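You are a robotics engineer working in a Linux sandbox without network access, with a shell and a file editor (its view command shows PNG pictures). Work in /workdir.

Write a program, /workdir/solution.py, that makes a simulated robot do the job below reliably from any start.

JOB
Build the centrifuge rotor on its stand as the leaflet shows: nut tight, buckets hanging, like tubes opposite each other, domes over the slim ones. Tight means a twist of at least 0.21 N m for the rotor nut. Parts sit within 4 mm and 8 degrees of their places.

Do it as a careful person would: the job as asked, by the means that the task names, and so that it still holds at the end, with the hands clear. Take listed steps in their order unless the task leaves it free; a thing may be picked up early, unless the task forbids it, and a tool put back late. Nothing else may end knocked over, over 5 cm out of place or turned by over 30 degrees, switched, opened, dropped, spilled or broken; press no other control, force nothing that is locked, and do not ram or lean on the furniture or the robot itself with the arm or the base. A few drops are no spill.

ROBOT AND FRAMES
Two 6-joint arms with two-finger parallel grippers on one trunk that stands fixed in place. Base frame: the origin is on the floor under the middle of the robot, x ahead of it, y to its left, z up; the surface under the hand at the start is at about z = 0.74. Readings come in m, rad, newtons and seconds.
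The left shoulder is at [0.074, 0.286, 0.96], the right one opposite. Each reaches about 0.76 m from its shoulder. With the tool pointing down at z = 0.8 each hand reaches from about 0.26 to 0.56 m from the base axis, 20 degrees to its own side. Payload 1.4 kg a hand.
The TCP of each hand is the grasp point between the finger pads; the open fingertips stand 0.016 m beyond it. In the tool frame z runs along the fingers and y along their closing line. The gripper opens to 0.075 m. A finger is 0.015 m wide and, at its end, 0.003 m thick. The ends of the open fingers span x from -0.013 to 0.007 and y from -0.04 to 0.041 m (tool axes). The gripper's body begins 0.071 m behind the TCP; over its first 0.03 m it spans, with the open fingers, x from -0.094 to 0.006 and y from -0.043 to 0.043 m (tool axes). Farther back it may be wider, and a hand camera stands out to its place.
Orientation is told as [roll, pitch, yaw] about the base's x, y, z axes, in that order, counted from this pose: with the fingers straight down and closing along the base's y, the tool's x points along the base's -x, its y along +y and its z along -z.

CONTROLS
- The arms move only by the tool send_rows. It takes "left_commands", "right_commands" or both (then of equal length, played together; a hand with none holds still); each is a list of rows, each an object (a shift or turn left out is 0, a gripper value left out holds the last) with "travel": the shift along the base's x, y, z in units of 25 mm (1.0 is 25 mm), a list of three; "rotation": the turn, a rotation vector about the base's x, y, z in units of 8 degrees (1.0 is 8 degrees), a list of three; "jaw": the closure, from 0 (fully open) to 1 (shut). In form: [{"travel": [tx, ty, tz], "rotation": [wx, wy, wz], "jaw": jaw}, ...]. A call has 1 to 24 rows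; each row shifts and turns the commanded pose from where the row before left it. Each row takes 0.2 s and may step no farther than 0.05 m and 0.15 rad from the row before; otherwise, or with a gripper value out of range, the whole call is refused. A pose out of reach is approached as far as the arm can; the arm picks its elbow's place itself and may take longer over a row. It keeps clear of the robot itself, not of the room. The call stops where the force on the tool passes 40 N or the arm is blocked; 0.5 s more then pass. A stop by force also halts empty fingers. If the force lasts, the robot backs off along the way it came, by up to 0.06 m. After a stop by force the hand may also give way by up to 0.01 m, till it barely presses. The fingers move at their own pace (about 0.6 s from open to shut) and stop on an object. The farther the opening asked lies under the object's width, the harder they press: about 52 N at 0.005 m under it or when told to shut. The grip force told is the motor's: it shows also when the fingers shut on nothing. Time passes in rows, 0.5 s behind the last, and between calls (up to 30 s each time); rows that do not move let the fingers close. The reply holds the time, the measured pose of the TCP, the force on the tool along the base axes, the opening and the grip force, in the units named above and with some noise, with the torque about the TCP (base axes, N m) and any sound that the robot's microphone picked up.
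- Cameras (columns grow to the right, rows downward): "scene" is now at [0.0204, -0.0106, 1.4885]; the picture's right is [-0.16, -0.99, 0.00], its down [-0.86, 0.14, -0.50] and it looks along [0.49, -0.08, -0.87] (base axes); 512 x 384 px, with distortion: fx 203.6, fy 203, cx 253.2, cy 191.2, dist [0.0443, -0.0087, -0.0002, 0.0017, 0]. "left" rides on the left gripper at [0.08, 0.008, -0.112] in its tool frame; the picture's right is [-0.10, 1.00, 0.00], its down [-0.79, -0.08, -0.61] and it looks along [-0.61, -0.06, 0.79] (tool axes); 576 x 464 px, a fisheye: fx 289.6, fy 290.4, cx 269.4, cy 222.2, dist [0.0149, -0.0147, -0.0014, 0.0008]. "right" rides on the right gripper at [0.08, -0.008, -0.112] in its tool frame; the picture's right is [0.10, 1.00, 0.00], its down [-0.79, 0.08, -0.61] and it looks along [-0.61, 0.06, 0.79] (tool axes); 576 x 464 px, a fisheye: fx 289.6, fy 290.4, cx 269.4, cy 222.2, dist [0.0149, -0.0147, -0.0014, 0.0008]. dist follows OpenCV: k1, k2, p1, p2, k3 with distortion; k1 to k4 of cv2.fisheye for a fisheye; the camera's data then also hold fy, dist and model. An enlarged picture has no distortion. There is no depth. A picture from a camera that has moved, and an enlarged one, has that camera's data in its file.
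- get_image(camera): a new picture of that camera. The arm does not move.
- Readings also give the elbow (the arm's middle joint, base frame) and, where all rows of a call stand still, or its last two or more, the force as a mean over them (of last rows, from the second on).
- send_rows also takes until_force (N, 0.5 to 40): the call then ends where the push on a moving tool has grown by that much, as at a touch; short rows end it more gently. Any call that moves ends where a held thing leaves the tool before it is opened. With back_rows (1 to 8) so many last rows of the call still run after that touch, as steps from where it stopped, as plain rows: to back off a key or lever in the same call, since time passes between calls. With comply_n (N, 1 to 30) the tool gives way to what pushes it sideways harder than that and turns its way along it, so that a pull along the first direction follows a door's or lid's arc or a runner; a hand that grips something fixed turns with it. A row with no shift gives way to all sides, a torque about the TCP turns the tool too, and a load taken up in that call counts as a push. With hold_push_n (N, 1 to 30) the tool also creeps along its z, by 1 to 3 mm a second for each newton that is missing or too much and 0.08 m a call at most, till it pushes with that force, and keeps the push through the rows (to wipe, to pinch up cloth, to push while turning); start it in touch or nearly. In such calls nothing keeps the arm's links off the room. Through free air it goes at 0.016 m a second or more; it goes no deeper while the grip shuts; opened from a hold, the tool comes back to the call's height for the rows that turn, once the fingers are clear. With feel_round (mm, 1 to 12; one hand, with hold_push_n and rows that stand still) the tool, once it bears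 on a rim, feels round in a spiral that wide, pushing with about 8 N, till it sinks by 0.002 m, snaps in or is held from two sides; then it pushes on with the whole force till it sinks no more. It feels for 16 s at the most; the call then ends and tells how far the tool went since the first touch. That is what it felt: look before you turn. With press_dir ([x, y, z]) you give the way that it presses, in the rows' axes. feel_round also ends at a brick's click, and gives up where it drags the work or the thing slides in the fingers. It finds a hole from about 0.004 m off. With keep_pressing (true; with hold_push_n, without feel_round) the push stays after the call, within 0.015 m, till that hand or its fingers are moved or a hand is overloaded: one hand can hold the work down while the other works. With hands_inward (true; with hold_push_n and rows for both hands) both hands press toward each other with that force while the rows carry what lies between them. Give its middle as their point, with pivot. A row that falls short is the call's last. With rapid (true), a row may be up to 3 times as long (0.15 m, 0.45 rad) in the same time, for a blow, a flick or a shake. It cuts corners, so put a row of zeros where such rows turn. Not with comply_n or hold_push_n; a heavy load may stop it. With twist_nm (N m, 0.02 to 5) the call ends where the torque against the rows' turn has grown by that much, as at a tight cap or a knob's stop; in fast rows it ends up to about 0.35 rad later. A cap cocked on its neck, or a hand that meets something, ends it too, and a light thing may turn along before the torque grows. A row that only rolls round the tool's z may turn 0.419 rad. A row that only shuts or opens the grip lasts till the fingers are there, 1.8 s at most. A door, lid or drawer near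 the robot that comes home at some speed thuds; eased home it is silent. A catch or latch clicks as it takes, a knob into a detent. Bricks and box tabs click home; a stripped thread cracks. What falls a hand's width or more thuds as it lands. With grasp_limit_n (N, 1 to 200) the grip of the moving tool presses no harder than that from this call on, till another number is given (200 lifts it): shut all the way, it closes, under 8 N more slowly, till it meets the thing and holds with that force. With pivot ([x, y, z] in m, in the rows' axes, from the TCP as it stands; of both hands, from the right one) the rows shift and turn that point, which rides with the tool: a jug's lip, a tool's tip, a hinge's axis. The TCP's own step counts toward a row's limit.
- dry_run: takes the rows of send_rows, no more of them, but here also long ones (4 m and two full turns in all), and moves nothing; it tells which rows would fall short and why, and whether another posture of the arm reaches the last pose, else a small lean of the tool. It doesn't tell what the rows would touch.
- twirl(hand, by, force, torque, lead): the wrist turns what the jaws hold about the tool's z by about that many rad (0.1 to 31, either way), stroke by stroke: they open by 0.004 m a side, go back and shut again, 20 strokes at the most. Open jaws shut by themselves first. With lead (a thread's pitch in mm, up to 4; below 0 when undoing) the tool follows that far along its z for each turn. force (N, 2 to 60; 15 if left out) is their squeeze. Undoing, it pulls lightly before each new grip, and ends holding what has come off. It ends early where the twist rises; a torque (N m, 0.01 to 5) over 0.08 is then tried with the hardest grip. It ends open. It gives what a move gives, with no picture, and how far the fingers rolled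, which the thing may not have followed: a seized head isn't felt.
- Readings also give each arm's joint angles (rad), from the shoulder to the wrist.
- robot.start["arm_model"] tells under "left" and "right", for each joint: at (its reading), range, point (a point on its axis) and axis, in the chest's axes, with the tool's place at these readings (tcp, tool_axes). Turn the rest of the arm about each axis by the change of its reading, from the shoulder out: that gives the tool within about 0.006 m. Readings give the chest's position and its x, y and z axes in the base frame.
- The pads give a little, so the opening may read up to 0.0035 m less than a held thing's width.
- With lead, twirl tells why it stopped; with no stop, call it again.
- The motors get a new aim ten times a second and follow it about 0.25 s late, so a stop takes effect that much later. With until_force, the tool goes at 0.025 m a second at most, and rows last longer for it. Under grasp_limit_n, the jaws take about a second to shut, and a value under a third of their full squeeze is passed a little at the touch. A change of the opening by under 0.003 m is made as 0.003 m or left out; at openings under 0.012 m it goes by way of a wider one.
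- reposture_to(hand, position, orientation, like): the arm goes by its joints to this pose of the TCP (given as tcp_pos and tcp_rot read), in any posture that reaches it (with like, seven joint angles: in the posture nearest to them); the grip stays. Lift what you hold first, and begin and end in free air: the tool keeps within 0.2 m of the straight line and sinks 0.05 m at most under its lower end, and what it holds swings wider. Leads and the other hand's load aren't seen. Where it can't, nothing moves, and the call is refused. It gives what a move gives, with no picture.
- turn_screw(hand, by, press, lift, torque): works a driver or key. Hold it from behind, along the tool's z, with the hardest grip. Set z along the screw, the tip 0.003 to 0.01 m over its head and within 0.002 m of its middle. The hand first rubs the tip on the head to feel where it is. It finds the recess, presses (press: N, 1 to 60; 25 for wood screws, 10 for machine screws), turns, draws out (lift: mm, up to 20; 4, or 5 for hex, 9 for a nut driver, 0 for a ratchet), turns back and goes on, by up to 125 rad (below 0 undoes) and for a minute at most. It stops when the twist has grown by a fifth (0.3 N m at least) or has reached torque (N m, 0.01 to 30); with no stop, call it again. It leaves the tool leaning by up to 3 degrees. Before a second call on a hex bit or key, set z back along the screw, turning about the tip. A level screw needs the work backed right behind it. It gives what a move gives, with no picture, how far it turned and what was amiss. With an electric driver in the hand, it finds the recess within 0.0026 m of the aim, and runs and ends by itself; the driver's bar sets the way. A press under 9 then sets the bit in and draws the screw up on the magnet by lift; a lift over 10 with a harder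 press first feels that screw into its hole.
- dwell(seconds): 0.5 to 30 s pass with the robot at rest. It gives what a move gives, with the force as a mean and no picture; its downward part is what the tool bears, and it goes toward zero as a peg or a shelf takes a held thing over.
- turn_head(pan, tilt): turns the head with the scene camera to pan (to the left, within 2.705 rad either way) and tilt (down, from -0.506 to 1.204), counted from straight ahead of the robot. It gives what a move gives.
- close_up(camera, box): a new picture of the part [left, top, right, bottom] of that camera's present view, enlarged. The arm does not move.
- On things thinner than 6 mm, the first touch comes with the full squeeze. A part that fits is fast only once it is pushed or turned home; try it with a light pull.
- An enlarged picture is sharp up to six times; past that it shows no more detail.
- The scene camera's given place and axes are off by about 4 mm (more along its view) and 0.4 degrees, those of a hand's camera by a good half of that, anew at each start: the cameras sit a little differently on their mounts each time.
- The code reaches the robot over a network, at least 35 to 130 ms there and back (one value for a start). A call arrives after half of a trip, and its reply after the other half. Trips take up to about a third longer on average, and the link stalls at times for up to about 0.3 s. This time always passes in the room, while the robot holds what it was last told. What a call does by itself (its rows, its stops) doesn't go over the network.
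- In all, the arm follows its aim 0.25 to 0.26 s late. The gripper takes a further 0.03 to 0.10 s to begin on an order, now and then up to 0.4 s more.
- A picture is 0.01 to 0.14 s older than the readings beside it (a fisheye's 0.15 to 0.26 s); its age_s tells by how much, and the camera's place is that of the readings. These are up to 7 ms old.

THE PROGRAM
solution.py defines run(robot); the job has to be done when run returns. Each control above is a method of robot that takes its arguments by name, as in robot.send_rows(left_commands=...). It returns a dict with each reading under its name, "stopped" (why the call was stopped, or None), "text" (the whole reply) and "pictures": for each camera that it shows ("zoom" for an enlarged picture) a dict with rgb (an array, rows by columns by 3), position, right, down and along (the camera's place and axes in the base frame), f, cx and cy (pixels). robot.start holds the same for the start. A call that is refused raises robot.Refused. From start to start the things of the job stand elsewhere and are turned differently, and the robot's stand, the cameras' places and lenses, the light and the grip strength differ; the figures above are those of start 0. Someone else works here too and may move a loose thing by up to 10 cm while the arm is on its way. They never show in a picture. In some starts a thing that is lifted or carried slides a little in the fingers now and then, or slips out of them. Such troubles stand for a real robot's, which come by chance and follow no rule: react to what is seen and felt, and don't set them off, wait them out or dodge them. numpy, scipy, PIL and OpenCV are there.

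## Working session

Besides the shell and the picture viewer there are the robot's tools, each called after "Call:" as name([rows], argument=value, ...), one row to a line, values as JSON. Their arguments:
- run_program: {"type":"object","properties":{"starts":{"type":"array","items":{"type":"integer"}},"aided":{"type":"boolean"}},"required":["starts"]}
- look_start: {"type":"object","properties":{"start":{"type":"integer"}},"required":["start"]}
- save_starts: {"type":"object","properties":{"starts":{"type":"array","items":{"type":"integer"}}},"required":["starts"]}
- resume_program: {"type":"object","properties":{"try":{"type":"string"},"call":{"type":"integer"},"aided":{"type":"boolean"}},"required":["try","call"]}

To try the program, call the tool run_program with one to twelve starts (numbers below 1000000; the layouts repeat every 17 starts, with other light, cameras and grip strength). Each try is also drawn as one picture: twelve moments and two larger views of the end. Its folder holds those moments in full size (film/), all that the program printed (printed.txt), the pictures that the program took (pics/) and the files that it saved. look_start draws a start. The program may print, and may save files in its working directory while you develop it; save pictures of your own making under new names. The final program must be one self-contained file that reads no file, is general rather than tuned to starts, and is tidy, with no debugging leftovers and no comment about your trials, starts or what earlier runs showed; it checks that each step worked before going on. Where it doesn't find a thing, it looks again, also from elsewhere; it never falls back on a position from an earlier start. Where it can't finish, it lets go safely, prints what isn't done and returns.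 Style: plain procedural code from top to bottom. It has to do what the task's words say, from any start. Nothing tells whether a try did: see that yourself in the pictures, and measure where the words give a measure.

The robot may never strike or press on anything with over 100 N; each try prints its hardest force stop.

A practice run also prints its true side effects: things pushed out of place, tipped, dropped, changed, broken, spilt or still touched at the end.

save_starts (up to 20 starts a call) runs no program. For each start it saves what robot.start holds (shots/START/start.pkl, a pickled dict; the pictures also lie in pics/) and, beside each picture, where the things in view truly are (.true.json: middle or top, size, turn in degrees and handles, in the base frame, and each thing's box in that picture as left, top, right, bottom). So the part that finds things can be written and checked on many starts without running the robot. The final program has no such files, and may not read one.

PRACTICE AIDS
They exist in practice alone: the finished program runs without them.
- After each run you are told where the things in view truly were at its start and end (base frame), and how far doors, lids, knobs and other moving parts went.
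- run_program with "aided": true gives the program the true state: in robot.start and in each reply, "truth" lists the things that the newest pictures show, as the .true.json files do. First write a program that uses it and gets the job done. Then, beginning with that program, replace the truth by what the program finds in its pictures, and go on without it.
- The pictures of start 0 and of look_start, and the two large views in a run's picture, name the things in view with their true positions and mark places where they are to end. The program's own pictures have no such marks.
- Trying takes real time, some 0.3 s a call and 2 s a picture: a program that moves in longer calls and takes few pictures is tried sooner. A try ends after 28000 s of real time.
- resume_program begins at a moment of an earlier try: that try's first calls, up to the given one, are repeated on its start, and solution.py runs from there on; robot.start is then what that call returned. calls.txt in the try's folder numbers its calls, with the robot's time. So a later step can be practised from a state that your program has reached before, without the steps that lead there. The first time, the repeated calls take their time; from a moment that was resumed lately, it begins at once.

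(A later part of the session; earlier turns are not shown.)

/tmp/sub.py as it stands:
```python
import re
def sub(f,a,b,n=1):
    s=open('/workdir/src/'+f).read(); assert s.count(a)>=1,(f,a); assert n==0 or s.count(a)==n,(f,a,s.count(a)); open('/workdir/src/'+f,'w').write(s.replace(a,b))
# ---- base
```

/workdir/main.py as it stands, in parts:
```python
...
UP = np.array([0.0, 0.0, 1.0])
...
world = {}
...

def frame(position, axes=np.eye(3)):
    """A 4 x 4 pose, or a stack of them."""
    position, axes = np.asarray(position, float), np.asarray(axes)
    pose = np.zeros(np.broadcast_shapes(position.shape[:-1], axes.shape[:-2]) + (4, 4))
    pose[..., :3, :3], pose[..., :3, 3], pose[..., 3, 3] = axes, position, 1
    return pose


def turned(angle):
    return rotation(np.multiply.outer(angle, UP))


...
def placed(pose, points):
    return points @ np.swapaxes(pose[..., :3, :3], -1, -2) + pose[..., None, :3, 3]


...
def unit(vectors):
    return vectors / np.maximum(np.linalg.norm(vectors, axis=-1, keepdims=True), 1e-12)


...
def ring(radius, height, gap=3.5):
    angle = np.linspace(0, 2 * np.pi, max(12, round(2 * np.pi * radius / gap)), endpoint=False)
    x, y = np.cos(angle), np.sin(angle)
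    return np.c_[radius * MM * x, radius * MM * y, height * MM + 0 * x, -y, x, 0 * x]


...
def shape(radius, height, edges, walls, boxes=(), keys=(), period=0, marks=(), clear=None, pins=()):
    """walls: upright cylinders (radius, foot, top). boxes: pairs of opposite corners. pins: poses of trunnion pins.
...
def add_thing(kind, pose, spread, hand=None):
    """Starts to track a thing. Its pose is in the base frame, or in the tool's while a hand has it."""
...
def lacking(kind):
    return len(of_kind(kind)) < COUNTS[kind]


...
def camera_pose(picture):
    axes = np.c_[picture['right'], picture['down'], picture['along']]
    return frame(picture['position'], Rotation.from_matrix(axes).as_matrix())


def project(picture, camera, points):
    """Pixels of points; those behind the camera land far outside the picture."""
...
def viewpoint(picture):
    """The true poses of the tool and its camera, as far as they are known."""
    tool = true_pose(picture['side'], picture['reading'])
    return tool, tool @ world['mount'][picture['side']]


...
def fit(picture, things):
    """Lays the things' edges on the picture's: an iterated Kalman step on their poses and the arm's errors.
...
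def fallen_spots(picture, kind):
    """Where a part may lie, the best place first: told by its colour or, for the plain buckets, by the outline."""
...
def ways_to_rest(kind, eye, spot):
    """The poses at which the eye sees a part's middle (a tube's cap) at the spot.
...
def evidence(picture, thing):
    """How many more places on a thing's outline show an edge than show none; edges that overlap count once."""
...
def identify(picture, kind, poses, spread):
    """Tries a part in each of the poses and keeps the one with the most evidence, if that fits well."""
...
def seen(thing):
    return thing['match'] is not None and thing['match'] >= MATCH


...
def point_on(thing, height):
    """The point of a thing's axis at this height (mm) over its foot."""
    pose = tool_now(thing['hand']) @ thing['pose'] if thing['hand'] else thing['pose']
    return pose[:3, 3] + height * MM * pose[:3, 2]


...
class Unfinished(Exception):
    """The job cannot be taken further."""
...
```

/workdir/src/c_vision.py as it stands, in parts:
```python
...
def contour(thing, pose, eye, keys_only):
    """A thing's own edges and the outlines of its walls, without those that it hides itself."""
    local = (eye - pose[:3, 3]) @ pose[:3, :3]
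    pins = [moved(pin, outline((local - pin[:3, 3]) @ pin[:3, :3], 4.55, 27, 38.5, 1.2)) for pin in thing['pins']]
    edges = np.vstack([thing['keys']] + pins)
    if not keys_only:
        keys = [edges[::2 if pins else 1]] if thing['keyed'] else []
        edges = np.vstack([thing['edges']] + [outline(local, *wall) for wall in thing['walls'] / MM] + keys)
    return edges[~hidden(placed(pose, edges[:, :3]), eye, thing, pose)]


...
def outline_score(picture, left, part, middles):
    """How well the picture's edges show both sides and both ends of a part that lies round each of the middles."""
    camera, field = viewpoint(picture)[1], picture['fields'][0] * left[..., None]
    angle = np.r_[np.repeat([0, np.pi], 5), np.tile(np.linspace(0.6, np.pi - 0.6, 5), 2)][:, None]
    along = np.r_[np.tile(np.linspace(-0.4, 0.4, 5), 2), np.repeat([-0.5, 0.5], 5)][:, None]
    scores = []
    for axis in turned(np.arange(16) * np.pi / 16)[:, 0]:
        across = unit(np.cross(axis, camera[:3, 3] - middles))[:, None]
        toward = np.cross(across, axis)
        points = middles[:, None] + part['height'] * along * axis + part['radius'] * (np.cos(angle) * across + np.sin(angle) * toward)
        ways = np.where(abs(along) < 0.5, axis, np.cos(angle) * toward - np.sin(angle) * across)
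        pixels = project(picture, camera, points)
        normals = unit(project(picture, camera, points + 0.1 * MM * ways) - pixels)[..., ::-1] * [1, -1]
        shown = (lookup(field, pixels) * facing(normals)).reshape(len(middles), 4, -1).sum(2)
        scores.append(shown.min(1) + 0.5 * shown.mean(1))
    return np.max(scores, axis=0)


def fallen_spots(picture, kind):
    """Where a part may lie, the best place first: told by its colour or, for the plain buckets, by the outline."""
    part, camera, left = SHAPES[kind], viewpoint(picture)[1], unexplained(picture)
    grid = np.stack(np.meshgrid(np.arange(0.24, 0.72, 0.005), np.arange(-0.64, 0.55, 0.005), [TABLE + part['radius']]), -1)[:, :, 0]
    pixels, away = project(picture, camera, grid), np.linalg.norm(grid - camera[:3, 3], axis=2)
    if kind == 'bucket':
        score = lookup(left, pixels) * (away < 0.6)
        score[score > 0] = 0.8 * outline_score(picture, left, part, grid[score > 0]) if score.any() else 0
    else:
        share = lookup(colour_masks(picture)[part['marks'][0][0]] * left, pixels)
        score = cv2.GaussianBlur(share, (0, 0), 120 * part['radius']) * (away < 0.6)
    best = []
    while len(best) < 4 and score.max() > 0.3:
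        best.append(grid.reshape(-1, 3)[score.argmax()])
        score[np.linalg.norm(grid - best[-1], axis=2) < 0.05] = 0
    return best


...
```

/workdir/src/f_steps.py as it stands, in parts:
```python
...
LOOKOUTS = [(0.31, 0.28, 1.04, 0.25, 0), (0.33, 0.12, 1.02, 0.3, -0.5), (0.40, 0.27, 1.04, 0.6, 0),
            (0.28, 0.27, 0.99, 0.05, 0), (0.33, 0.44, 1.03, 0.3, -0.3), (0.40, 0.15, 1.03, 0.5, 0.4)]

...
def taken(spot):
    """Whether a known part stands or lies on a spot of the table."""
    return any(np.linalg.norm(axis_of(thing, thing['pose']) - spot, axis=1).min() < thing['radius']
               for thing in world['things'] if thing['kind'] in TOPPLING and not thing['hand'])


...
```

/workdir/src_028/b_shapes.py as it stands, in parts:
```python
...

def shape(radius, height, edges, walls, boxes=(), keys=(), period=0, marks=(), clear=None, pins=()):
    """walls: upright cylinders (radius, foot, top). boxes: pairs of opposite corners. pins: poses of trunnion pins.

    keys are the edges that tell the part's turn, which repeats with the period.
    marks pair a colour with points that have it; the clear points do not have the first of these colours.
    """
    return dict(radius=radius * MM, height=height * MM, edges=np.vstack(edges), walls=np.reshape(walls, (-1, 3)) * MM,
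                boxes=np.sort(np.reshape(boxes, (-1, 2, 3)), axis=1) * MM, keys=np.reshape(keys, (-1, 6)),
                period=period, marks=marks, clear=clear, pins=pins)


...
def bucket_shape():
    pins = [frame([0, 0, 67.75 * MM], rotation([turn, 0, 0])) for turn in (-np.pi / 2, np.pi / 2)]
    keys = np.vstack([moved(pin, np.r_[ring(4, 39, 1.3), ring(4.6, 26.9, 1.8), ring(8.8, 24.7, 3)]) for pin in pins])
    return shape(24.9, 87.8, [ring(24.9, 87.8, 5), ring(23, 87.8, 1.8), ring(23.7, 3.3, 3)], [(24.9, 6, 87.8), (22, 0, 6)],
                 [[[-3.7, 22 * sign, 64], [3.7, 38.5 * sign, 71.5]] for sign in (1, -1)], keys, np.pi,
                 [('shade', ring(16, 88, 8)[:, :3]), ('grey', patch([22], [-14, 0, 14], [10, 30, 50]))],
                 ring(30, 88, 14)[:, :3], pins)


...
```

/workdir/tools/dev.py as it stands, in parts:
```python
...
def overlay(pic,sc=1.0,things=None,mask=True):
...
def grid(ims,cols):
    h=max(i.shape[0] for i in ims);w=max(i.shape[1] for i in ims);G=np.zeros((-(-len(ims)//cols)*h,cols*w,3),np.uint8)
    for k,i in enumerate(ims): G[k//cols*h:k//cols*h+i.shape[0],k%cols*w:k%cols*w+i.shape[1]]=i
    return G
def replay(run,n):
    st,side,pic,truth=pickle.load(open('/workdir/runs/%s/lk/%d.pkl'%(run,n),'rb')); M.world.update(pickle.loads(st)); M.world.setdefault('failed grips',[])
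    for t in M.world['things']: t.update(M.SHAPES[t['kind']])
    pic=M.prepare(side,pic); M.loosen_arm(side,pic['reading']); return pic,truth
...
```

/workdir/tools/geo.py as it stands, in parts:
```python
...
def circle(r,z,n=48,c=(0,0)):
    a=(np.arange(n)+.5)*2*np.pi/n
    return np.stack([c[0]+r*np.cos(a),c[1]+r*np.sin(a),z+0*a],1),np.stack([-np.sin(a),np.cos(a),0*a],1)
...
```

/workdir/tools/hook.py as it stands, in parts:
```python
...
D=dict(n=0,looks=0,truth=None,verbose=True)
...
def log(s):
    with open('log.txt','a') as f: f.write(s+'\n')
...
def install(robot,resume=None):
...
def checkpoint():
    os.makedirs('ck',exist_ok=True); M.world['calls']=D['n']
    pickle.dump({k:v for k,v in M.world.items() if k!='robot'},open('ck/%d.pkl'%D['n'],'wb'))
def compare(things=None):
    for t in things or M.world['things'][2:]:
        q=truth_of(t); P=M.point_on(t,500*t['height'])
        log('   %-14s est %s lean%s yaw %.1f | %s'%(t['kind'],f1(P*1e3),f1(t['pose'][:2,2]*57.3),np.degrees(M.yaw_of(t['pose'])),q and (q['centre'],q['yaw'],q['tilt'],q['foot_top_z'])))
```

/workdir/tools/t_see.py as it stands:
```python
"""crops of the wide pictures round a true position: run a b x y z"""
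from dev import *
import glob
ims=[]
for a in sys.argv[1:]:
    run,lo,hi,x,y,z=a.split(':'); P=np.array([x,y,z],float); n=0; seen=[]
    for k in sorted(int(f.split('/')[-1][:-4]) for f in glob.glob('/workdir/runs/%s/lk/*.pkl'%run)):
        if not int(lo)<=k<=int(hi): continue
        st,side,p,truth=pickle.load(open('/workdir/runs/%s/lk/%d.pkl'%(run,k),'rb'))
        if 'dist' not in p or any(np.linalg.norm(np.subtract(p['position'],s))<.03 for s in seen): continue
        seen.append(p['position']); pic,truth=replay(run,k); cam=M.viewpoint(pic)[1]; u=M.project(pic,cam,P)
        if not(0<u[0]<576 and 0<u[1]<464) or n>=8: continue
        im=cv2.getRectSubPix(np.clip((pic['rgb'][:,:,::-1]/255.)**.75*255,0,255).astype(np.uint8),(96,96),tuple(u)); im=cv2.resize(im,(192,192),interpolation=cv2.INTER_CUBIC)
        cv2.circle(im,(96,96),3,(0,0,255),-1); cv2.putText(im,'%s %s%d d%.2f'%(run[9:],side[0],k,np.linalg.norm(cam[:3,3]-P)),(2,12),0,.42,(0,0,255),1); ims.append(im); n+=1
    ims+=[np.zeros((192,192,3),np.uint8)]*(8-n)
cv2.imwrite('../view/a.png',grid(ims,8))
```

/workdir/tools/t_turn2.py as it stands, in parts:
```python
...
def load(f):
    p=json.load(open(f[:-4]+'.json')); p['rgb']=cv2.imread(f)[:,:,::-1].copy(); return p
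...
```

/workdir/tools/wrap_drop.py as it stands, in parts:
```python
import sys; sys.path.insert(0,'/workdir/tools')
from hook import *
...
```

```bash
cd /workdir; cat > /tmp/e6.py <<'E'
exec(open('/tmp/sub.py').read().split('# ---- base')[0])
sub('f_steps.py',"(0.40, 0.15, 1.03, 0.5, 0.4)]","(0.40, 0.15, 1.03, 0.5, 0.4),\n            (0.52, 0.32, 1.0, 0.5, -0.2), (0.52, 0.23, 1.0, 0.5, 0.2), (0.40, 0.50, 1.0, 0.5, -0.6)]")
E
python /tmp/e6.py; python tools/build.py; cd tools; cat > t_id3.py <<'E'
"""run:lo:hi:kind:x:y:z  -> spots and identify on recorded pictures"""
from dev import *
import glob
cv2.setNumThreads(1)
ims=[]
for a in sys.argv[2:]:
    run,lo,hi,kind,x,y,z=a.split(':'); kind=kind.replace('_',' '); P=np.array([x,y,z],float); seen=[]; n=0; print('##',a)
    ks=[k for k in sorted(int(f.split('/')[-1][:-4]) for f in glob.glob('/workdir/runs/%s/lk/*.pkl'%run)) if int(lo)<=k<=int(hi)]
    raw={k:pickle.load(open('/workdir/runs/%s/lk/%d.pkl'%(run,k),'rb'))[2] for k in ks}
    for k in ks:
        p=raw[k]
        if 'dist' not in p or p['position'][2]<1.02 or any(np.linalg.norm(np.subtract(p['position'],s))<.03 for s in seen): continue
        seen.append(p['position']); pic,truth=replay(run,k)
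        if not M.lacking(kind): continue
        M.fit(pic,M.world['things']); cam=M.viewpoint(pic)[1]; eye=cam[:3,3]; u=M.project(pic,cam,P)
        if not(0<u[0]<576 and 0<u[1]<464) or n>=6: continue
        spots=[s for s in M.fallen_spots(pic,kind) if not M.taken(s)]
        d=[np.linalg.norm(np.cross(M.unit(s-eye),P-eye)) for s in spots]
        if not spots or min(d)>.075: print(k,pic['side'],'no spot',np.array(d)); continue
        s=spots[np.argmin(d)]; best=(k,9)
        for j in ks:
            q=raw[j]
            if 'dist' not in q and np.linalg.norm(np.subtract(q['position'],p['position']))<.005:
                e=np.linalg.norm(np.cross(q['along'],P-q['position']))
                e=np.linalg.norm(M.project(q,M.camera_pose(q),P)/q['rgb'].shape[1::-1]-.5)
                if e<min(.3,best[1]): best=(j,e)
        pic,truth=replay(run,best[0]); M.fit(pic,M.world['things']); t0=time.time()
        if not M.lacking(kind): continue
        t=M.identify(pic,kind,M.ways_to_rest(kind,eye,s),(10,2,5,12)); n+=1
        print(k,pic['side'],'spot %d of %d off %.0f'%(np.argmin(d),len(d),min(d)*1e3),'pic',best[0],'f%d'%pic['f'],t and ('err',(M.point_on(t,500*t['height'])-P)*1e3,t['pose'][:3,2],'m %.2f ev %.0f'%(t['match'],M.evidence(pic,t))),'%.1fs'%(time.time()-t0),flush=True)
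        im=overlay(pic,things=[t] if t else None); u=M.project(pic,M.viewpoint(pic)[1],P); r=int(pic['f']*.1/np.linalg.norm(P-eye))
        im=cv2.resize(cv2.getRectSubPix(im,(2*r,2*r),tuple(u)),(220,220),interpolation=cv2.INTER_CUBIC); cv2.putText(im,'%s %d'%(run[4:],k),(2,12),0,.42,(0,0,255),1); ims.append(im)
    ims+=[np.zeros((220,220,3),np.uint8)]*(6-n)
cv2.imwrite('../view/%s.png'%sys.argv[1],grid(ims,6))
E
(python t_id3.py a 028_start0:126:230:bucket:.508:.254:.784 028_start2:634:742:dome:.449:-.216:.77 028_start10:160:280:bucket:.501:.066:.774 027_start103:271:400:bucket:.597:-.145:.773 028_start3:215:330:bucket:.597:.028:.765 > /tmp/r1.txt 2>&1 & python t_id3.py b 028_start7:531:640:wide_tube:.589:-.145:.85 028_start0:1845:1950:wide_tube:.49:-.178:.85 028_start8:635:740:slim_tube:.58:-.084:.85 028_start2:385:490:blue_adapter:.395:-.236:.847 028_start0:1665:1780:slim_tube:.623:-.095:.75 028_start1:454:510:wide_tube:.555:-.192:.756 > /tmp/r2.txt 2>&1; wait); cat /tmp/r1.txt /tmp/r2.txt
```

```text
## 028_start0:126:230:bucket:.508:.254:.784
132 left spot 1 of 4 off 26 pic 134 f1012 None 2.2s
144 right no spot [0.45 0.41 0.56 0.48]
## 028_start2:634:742:dome:.449:-.216:.77
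637 right no spot []
642 left no spot []
646 right no spot []
654 left no spot []
658 right spot 0 of 2 off 10 pic 659 f621 ('err', array([-4.52, -3.12,  0.33]), array([ 0.03,  0.03, -1.  ]), 'm 0.90 ev 65') 4.2s
678 right spot 0 of 1 off 13 pic 679 f881 ('err', array([-5.79, -3.38, -0.38]), array([-0.01, -0.01, -1.  ]), 'm 0.85 ev 73') 3.9s
684 left no spot []
688 right spot 0 of 1 off 10 pic 689 f651 ('err', array([-6.13, -3.82,  2.21]), array([ 0.01, -0.01, -1.  ]), 'm 0.93 ev 71') 6.3s
## 028_start10:160:280:bucket:.501:.066:.774
164 left spot 0 of 4 off 7 pic 165 f959 ('err', array([  3.6, -10.7,   1.1]), array([ 0.13, -0.96,  0.23]), 'm 0.70 ev 44') 6.8s
174 right spot 0 of 4 off 7 pic 205 f881 None 4.5s
184 left spot 1 of 4 off 8 pic 186 f950 ('err', array([  6.17, -12.14,  -2.48]), array([ 0.21, -0.97,  0.13]), 'm 0.58 ev 24') 3.6s
233 left spot 1 of 4 off 4 pic 234 f519 ('err', array([  3.78, -11.46,   0.99]), array([ 0.16, -0.97,  0.18]), 'm 0.66 ev 30') 6.2s
253 left no spot [0.28 0.25 0.21 0.44]
263 right spot 0 of 4 off 1 pic 264 f901 None 4.9s
273 left spot 2 of 4 off 23 pic 276 f1102 ('err', array([ 2.3 , -8.53,  2.7 ]), array([ 0.14, -0.96,  0.23]), 'm 0.69 ev 28') 5.6s
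## 027_start103:271:400:bucket:.597:-.145:.773
272 left no spot [0.35 0.67 0.2 ]
278 right no spot [0.08 0.09 0.18 0.12]
## 028_start3:215:330:bucket:.597:.028:.765
219 left spot 0 of 4 off 8 pic 220 f1170 None 5.8s
229 right no spot [0.38 0.34 0.21 0.12]
239 left spot 1 of 4 off 8 pic 303 f1214 ('err', array([-3.82, -9.9 ,  2.27]), array([ 0.65, -0.76,  0.04]), 'm 0.64 ev 26') 2.7s
308 right spot 2 of 4 off 73 pic 311 f1333 None 5.1s
317 left spot 0 of 4 off 12 pic 321 f844 ('err', array([-3.92, -9.79,  2.04]), array([ 0.66, -0.75,  0.06]), 'm 0.69 ev 36') 3.9s
326 right no spot [0.4  0.44 0.34 0.43]
## 028_start7:531:640:wide_tube:.589:-.145:.85
535 right no spot []
540 left no spot []
545 right spot 0 of 1 off 14 pic 545 f289 ('err', array([ -3.62,  -8.64, -52.45]), array([0., 0., 1.]), 'm 0.81 ev 27') 3.1s
550 left no spot []
555 right spot 0 of 1 off 6 pic 555 f289 ('err', array([ -1.58,  -6.89, -53.16]), array([-0.02,  0.  ,  1.  ]), 'm 0.84 ev 32') 3.5s
560 left no spot []
565 right no spot []
575 right no spot []
580 left no spot []
585 right spot 0 of 1 off 9 pic 585 f289 ('err', array([ -2.1 ,  -9.17, -52.76]), array([-0.03,  0.02,  1.  ]), 'm 0.83 ev 34') 5.7s
590 left no spot []
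## 028_start0:1845:1950:wide_tube:.49:-.178:.85
1856 left no spot []
1870 left no spot []
1877 right spot 0 of 1 off 6 pic 1878 f708 ('err', array([ -3.38,  -4.32, -49.81]), array([-0.14,  0.05,  0.99]), 'm 0.90 ev 39') 10.9s
1905 right no spot []
1911 left no spot []
## 028_start8:635:740:slim_tube:.58:-.084:.85
639 right no spot []
646 left no spot []
656 left no spot []
666 left no spot []
671 right no spot []
676 left no spot []
681 right no spot []
686 left no spot []
## 028_start2:385:490:blue_adapter:.395:-.236:.847
389 right spot 0 of 2 off 2 pic 391 f1040 ('err', array([-6.61, -2.78,  0.9 ]), array([-0., -0.,  1.]), 'm 0.95 ev 86') 4.1s
400 right spot 0 of 2 off 5 pic 401 f507 ('err', array([-1.48, -3.27, -3.16]), array([-0.04, -0.  ,  1.  ]), 'm 0.77 ev 63') 3.3s
407 left no spot []
411 right spot 1 of 3 off 15 pic 411 f289 ('err', array([ 31.33,  12.37, -57.44]), array([ 0.03,  0.04, -1.  ]), 'm 0.65 ev 23') 2.2s
423 right spot 0 of 3 off 4 pic 424 f1022 None 2.0s
435 right spot 0 of 4 off 10 pic 436 f895 ('err', array([-5.49, -0.59,  0.73]), array([ 0.  , -0.01,  1.  ]), 'm 0.87 ev 74') 4.4s
441 left no spot []
445 right spot 1 of 3 off 4 pic 447 f615 ('err', array([-5.11, -1.75,  0.95]), array([-0.,  0.,  1.]), 'm 0.92 ev 82') 5.0s
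## 028_start0:1665:1780:slim_tube:.623:-.095:.75
1669 right no spot []
1674 left no spot []
1680 right spot 0 of 1 off 61 pic 1680 f289 None 4.9s
1685 left no spot []
1691 right spot 0 of 2 off 39 pic 1691 f289 ('err', array([ 5.89, -2.17, -3.23]), array([ 0.59,  0.81, -0.05]), 'm 0.73 ev 35') 4.6s
1696 left no spot []
1702 right no spot []
1707 left no spot []
1713 right no spot []
1718 left no spot []
1724 right spot 0 of 1 off 43 pic 1724 f289 None 1.2s
## 028_start1:454:510:wide_tube:.555:-.192:.756
457 right no spot []
461 left no spot []
465 right no spot []
469 left no spot []
473 right no spot [0.1]
477 left no spot []
481 right no spot []
485 left no spot []
489 right no spot []
493 left no spot []
497 right no spot [0.1  0.11]
501 left no spot []
```

View /workdir/view/a.png

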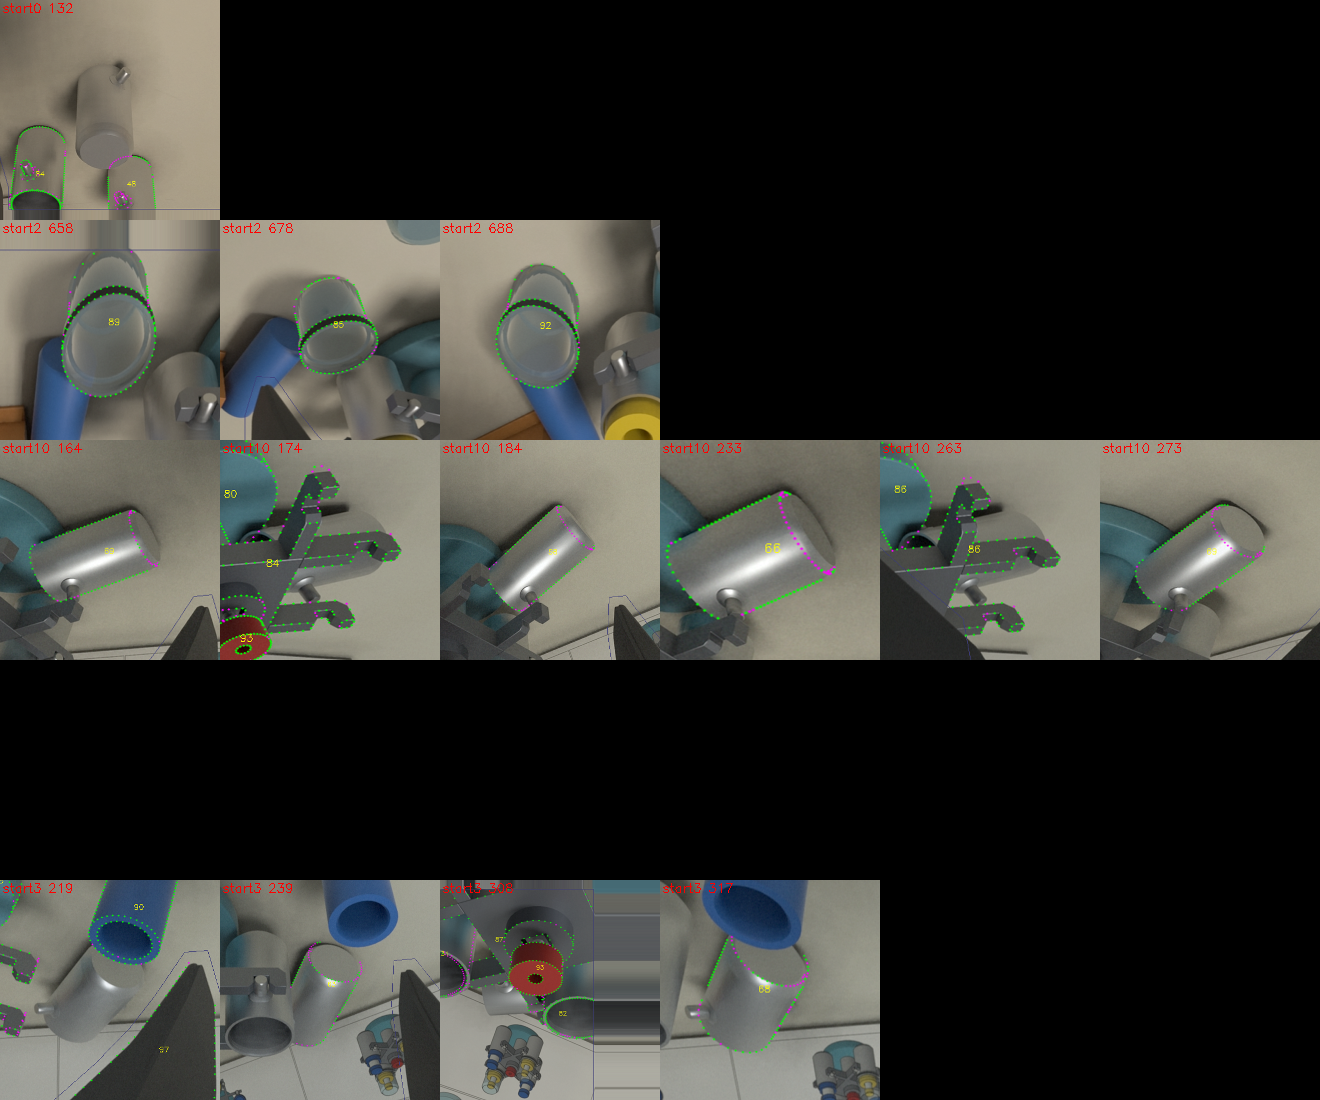

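View /workdir/view/b.png

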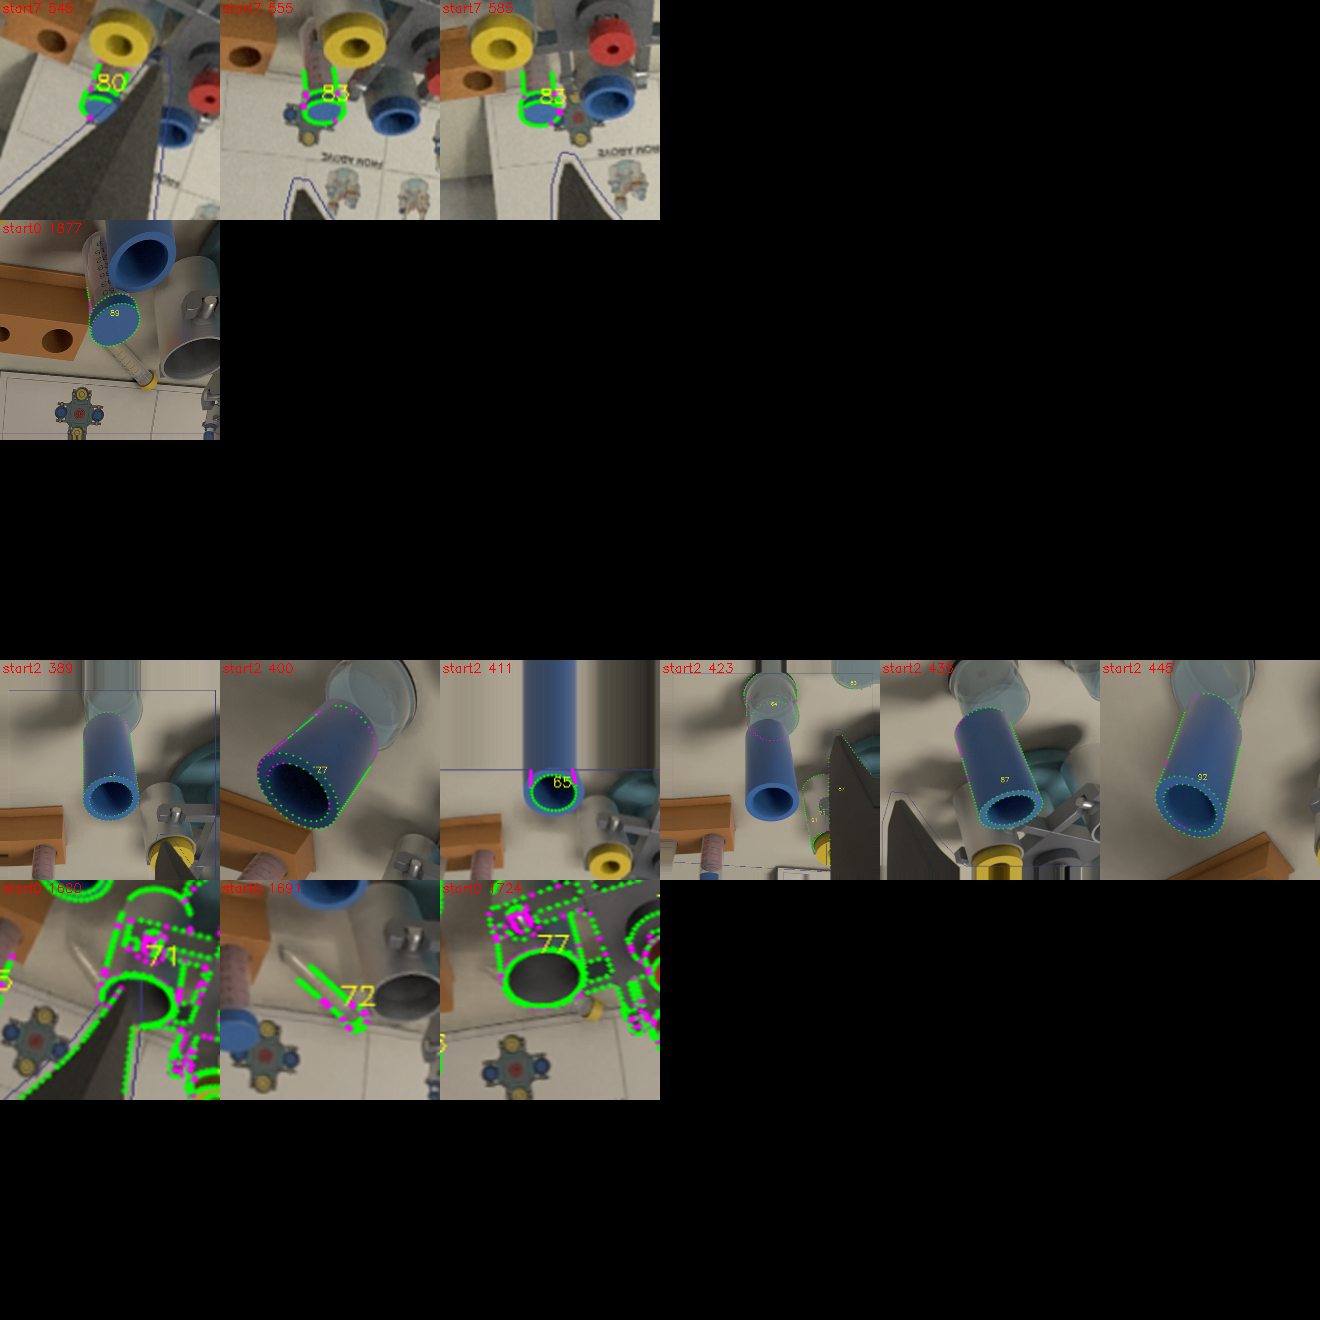

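```bash
cd /workdir/tools; cat > /tmp/t.py <<'E'
import sys; sys.path.insert(0,'/workdir/tools')
from dev import *
ims=[]
for run,k,mid,ax in (('028_start0',134,(.508,.254,.784),(0,0,-1)),('028_start3',321,(.593,.018,.765),(.66,-.75,0)),('028_start10',276,(.503,.057,.776),(.14,-.96,.23))):
    pic,truth=replay(run,k); M.fit(pic,M.world['things']); ax=M.unit(np.array(ax,float))
    R=M.Rotation.align_vectors([ax],[M.UP])[0].as_matrix()
    t=M.add_thing('bucket',M.frame(np.array(mid)-ax*.044,R),(6,1,2,3)); M.fit(pic,[t]); print(t['match'],M.evidence(pic,t),M.point_on(t,44))
    cam=M.viewpoint(pic)[1]; u=M.project(pic,cam,M.point_on(t,25)); r=int(pic['f']*.055/np.linalg.norm(mid-cam[:3,3])); sc=460/(2*r)
    raw=np.clip((pic['rgb'][:,:,::-1]/255.)**0.75*255,0,255).astype(np.uint8)
    ims.append(cv2.resize(cv2.getRectSubPix(raw,(2*r,2*r),tuple(u)),(460,460),interpolation=cv2.INTER_CUBIC))
    im=overlay(pic,sc,things=[t]); 
    for q in M.project(pic,cam,M.placed(t['pose'],M.ring(21,0,6)[:,:3])): cv2.circle(im,tuple(((q+.5)*sc-.5).round().astype(int)),1,(0,0,255),-1)
    ims.append(cv2.getRectSubPix(im,(460,460),tuple((u+.5)*sc-.5)))
cv2.imwrite('../view/a.png',grid(ims[::2]+ims[1::2],3))
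E
python /tmp/t.py
```

```text
0.6868686868686869 27.0 [0.51 0.25 0.78]
0.5979381443298969 19.0 [0.6  0.01 0.77]
0.7040816326530612 34.666666666666664 [0.5  0.06 0.78]
```

View /workdir/view/a.png

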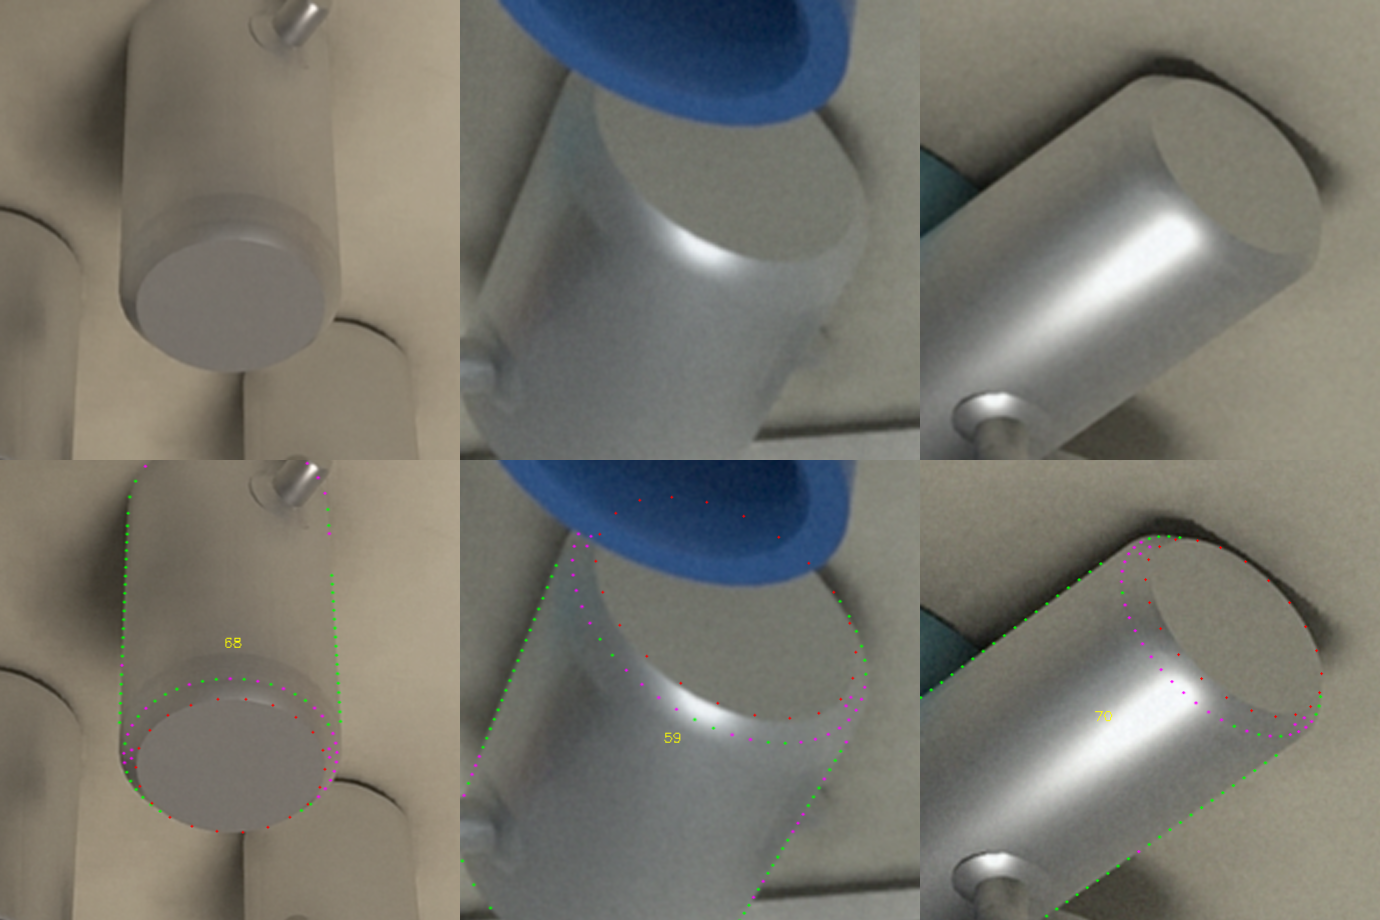

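```bash
cd /workdir; cat > /tmp/e7.py <<'E'
exec(open('/tmp/sub.py').read().split('# ---- base')[0])
sub('b_shapes.py',"marks=(), clear=None, pins=()):","marks=(), clear=None, pins=(), below=None):")
sub('b_shapes.py',"    keys are the edges that tell the part's turn, which repeats with the period.\n","    keys are the edges that tell the part's turn, which repeats with the period. below are the edges seen from under the foot.\n")
sub('b_shapes.py',"clear=clear, pins=pins)","clear=clear, pins=pins, below=np.vstack(below or edges))")
sub('b_shapes.py',"ring(30, 88, 14)[:, :3], pins)","ring(30, 88, 14)[:, :3], pins, below=[ring(24.9, 87.8, 5), ring(21, -0.1, 2.5)])")
sub('c_vision.py',"edges = np.vstack([thing['edges']] + [outline","edges = np.vstack([thing['below' if local[2] < 0 else 'edges']] + [outline")
sub('c_vision.py',"for axis in turned(np.arange(16) * np.pi / 16)[:, 0]:","for axis in [*turned(np.arange(16) * np.pi / 16)[:, 0], UP]:")
sub('c_vision.py',"of a part that lies round each of the middles","of a part that lies or stands round each of the middles")
sub('c_vision.py',"np.arange(0.24, 0.72, 0.005)","np.arange(0.24, 0.82, 0.005)")
sub('c_vision.py',"(away < 0.6)\n        score[score","(away < 0.6) * (grid[..., 0] < 0.7)\n        score[score")
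sub('c_vision.py',"120 * part['radius']) * (away < 0.6)","120 * part['radius']) * (away < 0.65)")
E
python /tmp/e7.py; python tools/build.py; cd tools; grep -n "fingers" ../src/c_vision.py | head; (python t_id3.py a 028_start0:126:330:bucket:.508:.254:.784  028_start10:160:280:bucket:.501:.066:.774 028_start3:215:330:bucket:.597:.028:.765 > /tmp/r1.txt 2>&1 & python t_id3.py b 028_start7:531:640:wide_tube:.589:-.145:.85 028_start8:635:740:slim_tube:.58:-.084:.85 028_start1:454:510:wide_tube:.555:-.192:.756 > /tmp/r2.txt 2>&1; wait); cat /tmp/r1.txt /tmp/r2.txt; python t_see.py 028_start8:635:740:.58:-.084:.82 028_start1:454:510:.555:-.192:.756 027_start103:271:400:.597:-.145:.773
```

```text
128:        pixels = project(picture, world['mount'][side], placed(world['fingers'][side]['pose'], np.array(solid) * MM))
144:    if not world['fingers'][side]['doubt'].any():
190:    if thing['kind'] == 'fingers':
521:    if world['fingers'][side]['doubt'].any():
522:        fit(prepare(side, picture), [world['fingers'][side]])
## 028_start0:126:330:bucket:.508:.254:.784
132 left spot 0 of 4 off 10 pic 240 f1069 ('err', array([11.03, -6.31, -0.45]), array([-0.,  0., -1.]), 'm 0.83 ev 44') 3.4s
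144 right no spot [0.45 0.41 0.56 0.48]
## 028_start10:160:280:bucket:.501:.066:.774
164 left spot 1 of 4 off 7 pic 165 f959 ('err', array([  4.57, -11.15,   0.23]), array([ 0.2 , -0.97,  0.14]), 'm 0.69 ev 39') 2.5s
174 right spot 0 of 4 off 7 pic 205 f881 None 3.2s
184 left spot 1 of 4 off 8 pic 186 f950 ('err', array([ 4.21, -8.63, -1.61]), array([ 0.2 , -0.97,  0.14]), 'm 0.61 ev 34') 7.4s
233 left spot 0 of 4 off 14 pic 234 f519 ('err', array([  5.18, -13.1 ,  -0.48]), array([ 0.17, -0.97,  0.15]), 'm 0.62 ev 39') 5.9s
253 left no spot [0.28 0.23 0.25 0.41]
263 right spot 0 of 4 off 1 pic 264 f901 None 3.5s
273 left no spot [0.35 0.24 0.23 0.25]
## 028_start3:215:330:bucket:.597:.028:.765
219 left spot 0 of 4 off 8 pic 220 f1170 ('err', array([  0.57, -13.23,   0.99]), array([ 0.67, -0.75,  0.  ]), 'm 0.73 ev 33') 5.4s
229 right no spot [0.38 0.34 0.21 0.12]
239 left spot 1 of 4 off 8 pic 303 f1214 ('err', array([ -0.09, -13.19,   0.87]), array([ 0.67, -0.75,  0.  ]), 'm 0.80 ev 41') 0.8s
308 right spot 2 of 4 off 73 pic 311 f1333 None 0.6s
317 left spot 0 of 4 off 12 pic 321 f844 None 0.8s
326 right no spot [0.4  0.44 0.34 0.43]
## 028_start7:531:640:wide_tube:.589:-.145:.85
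535 right spot 0 of 1 off 20 pic 535 f289 None 3.6s
540 left no spot []
545 right spot 0 of 1 off 14 pic 545 f289 ('err', array([ -3.98,  -8.75, -52.23]), array([0.01, 0.  , 1.  ]), 'm 0.79 ev 26') 2.7s
550 left no spot []
555 right spot 0 of 1 off 6 pic 555 f289 ('err', array([ -1.58,  -6.89, -53.16]), array([-0.02,  0.  ,  1.  ]), 'm 0.84 ev 32') 3.8s
560 left no spot []
565 right no spot []
575 right no spot []
580 left no spot []
585 right spot 0 of 1 off 8 pic 585 f289 ('err', array([ -2.18,  -8.87, -52.63]), array([-0.03,  0.02,  1.  ]), 'm 0.86 ev 35') 7.8s
## 028_start8:635:740:slim_tube:.58:-.084:.85
639 right no spot []
646 left no spot []
656 left no spot []
666 left no spot []
671 right no spot []
676 left no spot []
681 right no spot []
686 left no spot []
## 028_start1:454:510:wide_tube:.555:-.192:.756
457 right no spot [0.1]
461 left no spot []
465 right no spot [0.1 0.1]
469 left no spot []
473 right no spot [0.1 0.1]
477 left no spot []
481 right no spot []
485 left no spot []
489 right no spot []
493 left no spot []
497 right no spot [0.11 0.1 ]
501 left no spot [0.12]
```

View /workdir/view/a.png

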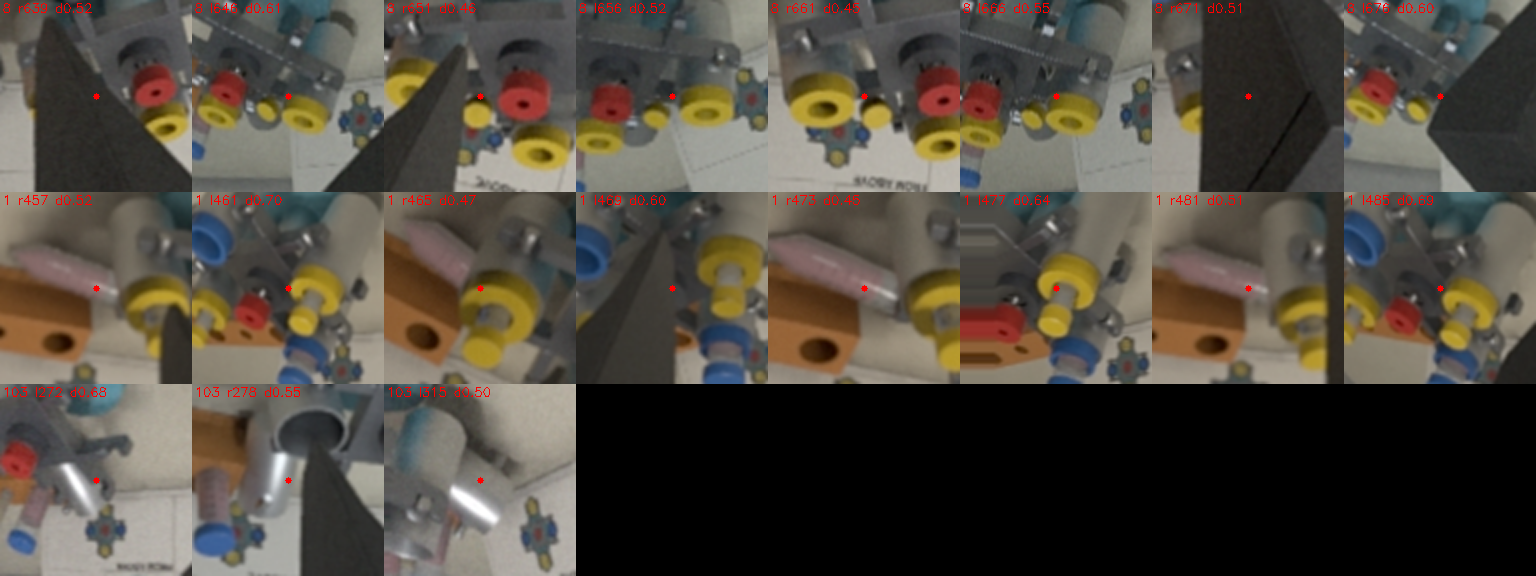

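```bash
cd /workdir; cat > tools/mkres.py <<'E'
"""mkres.py RUN AFTER_CALL STEP [more steps]: writes solution.py that resumes at the first wide look after that call"""
import sys,pickle,glob,os
sys.path.insert(0,'/workdir/tools')
run,after,steps=sys.argv[1],int(sys.argv[2]),sys.argv[3:]
d='/workdir/runs/'+run
for k in sorted(int(f.split('/')[-1][:-4]) for f in glob.glob(d+'/lk/*.pkl')):
    if k<=after: continue
    st,side,p,_=pickle.load(open(d+'/lk/%d.pkl'%k,'rb'))
    if 'dist' in p: break
w=pickle.loads(st); w['calls']=k-1; os.makedirs('/workdir/res',exist_ok=True); f='/workdir/res/%s_%d.pkl'%(run,k-1); pickle.dump(w,open(f,'wb'))
open('/workdir/solution.py','w').write('''import sys; sys.path.insert(0,'/workdir/tools')
from hook import *
import resource,traceback
def run(robot):
    install(robot,%r); n0=D['n']; log0=M.note
    def note(r):
        log0(r)
        if D['n']>n0+330 and not D.get('over'): D['over']=1; raise M.Unfinished('call limit')
    M.note=note; M.screw_down=lambda nut:None
    for name in %r:
        checkpoint(); log('#### '+name)
        try: getattr(M,name)(); print('DONE',name,D['n']-n0)
        except Exception as e: log(traceback.format_exc()); print('FAIL',name,repr(e)); break
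    checkpoint(); compare(); log('rss %%d cpu %%.0f'%%(resource.getrusage(0).ru_maxrss/1024,time.process_time()))
'''%(f,steps))
print('resume',run,'call',k-1)
E
python tools/mkres.py 028_start10 160 hang_buckets
```

```text
resume 028_start10 call 163
```

Call:
resume_program(try="028_start10", call=163, aided=true)

```text
start 10: the program ran to its end; ended at 562 s after 191 calls; force stops 0; side effects: none; picture: runs/029_start10/film.png
truly, at the start (base frame, m): rotor stand middle [0.495, -0.032, 0.804], turned -73.0 degrees; rotor yoke middle [0.397, 0.158, 0.755], turned -89.0 degrees; rotor bucket middle [0.659, 0.373, 0.784], turned -106.0 degrees; blue tube adapter middle [0.374, -0.122, 0.787], turned -53.0 degrees; wide spin tube middle [0.601, -0.268, 0.803], turned -89.0 degrees; rotor bucket middle [0.474, 0.321, 0.784], turned -86.0 degrees; yellow tube adapter middle [0.451, -0.352, 0.787], turned -72.0 degrees; slim spin tube middle [0.602, -0.326, 0.803], turned -89.0 degrees; aerosol dome middle [0.447, -0.234, 0.77], turned -81.0 degrees; rotor bucket middle [0.577, 0.225, 0.784], turned -97.0 degrees; blue tube adapter middle [0.422, -0.454, 0.787], turned -67.0 degrees; wide spin tube middle [0.604, -0.384, 0.803], turned -89.0 degrees; rotor bucket middle [0.563, 0.135, 0.784], turned -101.0 degrees; yellow tube adapter middle [0.522, -0.191, 0.787], turned -70.0 degrees; slim spin tube middle [0.605, -0.442, 0.803], turned -89.0 degrees; aerosol dome middle [0.328, -0.203, 0.77], turned -84.0 degrees
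truly, at the end (base frame, m): rotor stand middle [0.495, -0.032, 0.804], turned -73.0 degrees; rotor yoke middle [0.495, -0.032, 0.84], turned -73.0 degrees; rotor bucket middle [0.567, -0.011, 0.814], turned -162.0 degrees; blue tube adapter middle [0.374, -0.122, 0.787], turned -53.0 degrees; wide spin tube middle [0.601, -0.268, 0.803], turned -89.0 degrees; rotor bucket middle [0.423, -0.055, 0.814], turned -163.0 degrees; yellow tube adapter middle [0.451, -0.352, 0.787], turned -72.0 degrees; slim spin tube middle [0.602, -0.326, 0.803], turned -89.0 degrees; aerosol dome middle [0.447, -0.234, 0.77], turned -81.0 degrees; rotor bucket middle [0.473, 0.039, 0.814], turned 107.0 degrees; blue tube adapter middle [0.422, -0.454, 0.787], turned -67.0 degrees; wide spin tube middle [0.604, -0.384, 0.803], turned -89.0 degrees; rotor bucket middle [0.518, -0.104, 0.814], turned -73.0 degrees; yellow tube adapter middle [0.522, -0.191, 0.787], turned -70.0 degrees; slim spin tube middle [0.605, -0.442, 0.803], turned -89.0 degrees; aerosol dome middle [0.328, -0.203, 0.77], turned -84.0 degrees
DONE hang_buckets 191
```

```bash
cd /workdir; grep -E "^==|OFF|rss" runs/029_start10/log.txt | cut -c1-170; python tools/mkres.py 028_start0 126 hang_buckets
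```

```text
== take c173 left bucket score0.40 tilt106 take0 put0 LYING seat [470.1 195.1 764.9] axis [-0.5 -0.9 0.0]
== take -> True
== set_in c184 left bucket score0.40 tilt106 take0 put0 seat [470.9 195.4 764.9] axis [-0.5 -0.9 0.0]
== set_in -> False
   OFF bucket [0.0 0.0 0.0] match 0.17105263157894737
== take c220 left bucket score0.40 tilt106 take0 put0 LYING seat [467.0 202.4 764.9] axis [-0.5 -0.9 0.0]
== take -> True
== set_in c231 left bucket score0.40 tilt106 take0 put0 seat [468.1 202.5 764.5] axis [-0.5 -0.9 0.0]
== set_in -> True
   OFF bucket [0.4 0.7 0.1] match 0.8205128205128205
== take c250 left bucket score1.00 tilt58 take-180 put-180 LYING seat [463.1 192.6 740.0] axis [0.0 0.0 1.0]
== take -> True
== set_in c264 left bucket score1.00 tilt58 take-180 put-180 seat [461.7 192.4 739.8] axis [0.0 0.0 1.0]
== set_in -> True
   OFF bucket [0.2 0.2 0.4] match 0.8615384615384616
== take c288 left bucket score1.36 tilt27 take15 put-60 seat [422.4 -59.9 770.1] axis [0.0 0.0 1.0]
== take -> True
== set_in c298 left bucket score1.36 tilt27 take15 put-60 seat [422.5 -59.9 770.0] axis [0.0 0.0 1.0]
== set_in -> True
   OFF bucket [1.0 0.2 0.2] match 0.8979591836734694
== take c322 left bucket score1.38 tilt23 take-35 put-10 seat [476.8 29.7 769.9] axis [0.0 0.0 1.0]
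== take -> True
== set_in c334 left bucket score1.38 tilt23 take-35 put-10 seat [476.5 29.8 769.8] axis [0.0 0.0 1.0]
== set_in -> True
   OFF bucket [1.0 -0.2 0.4] match 0.90625
rss 250 cpu 53
resume 028_start0 call 131
```

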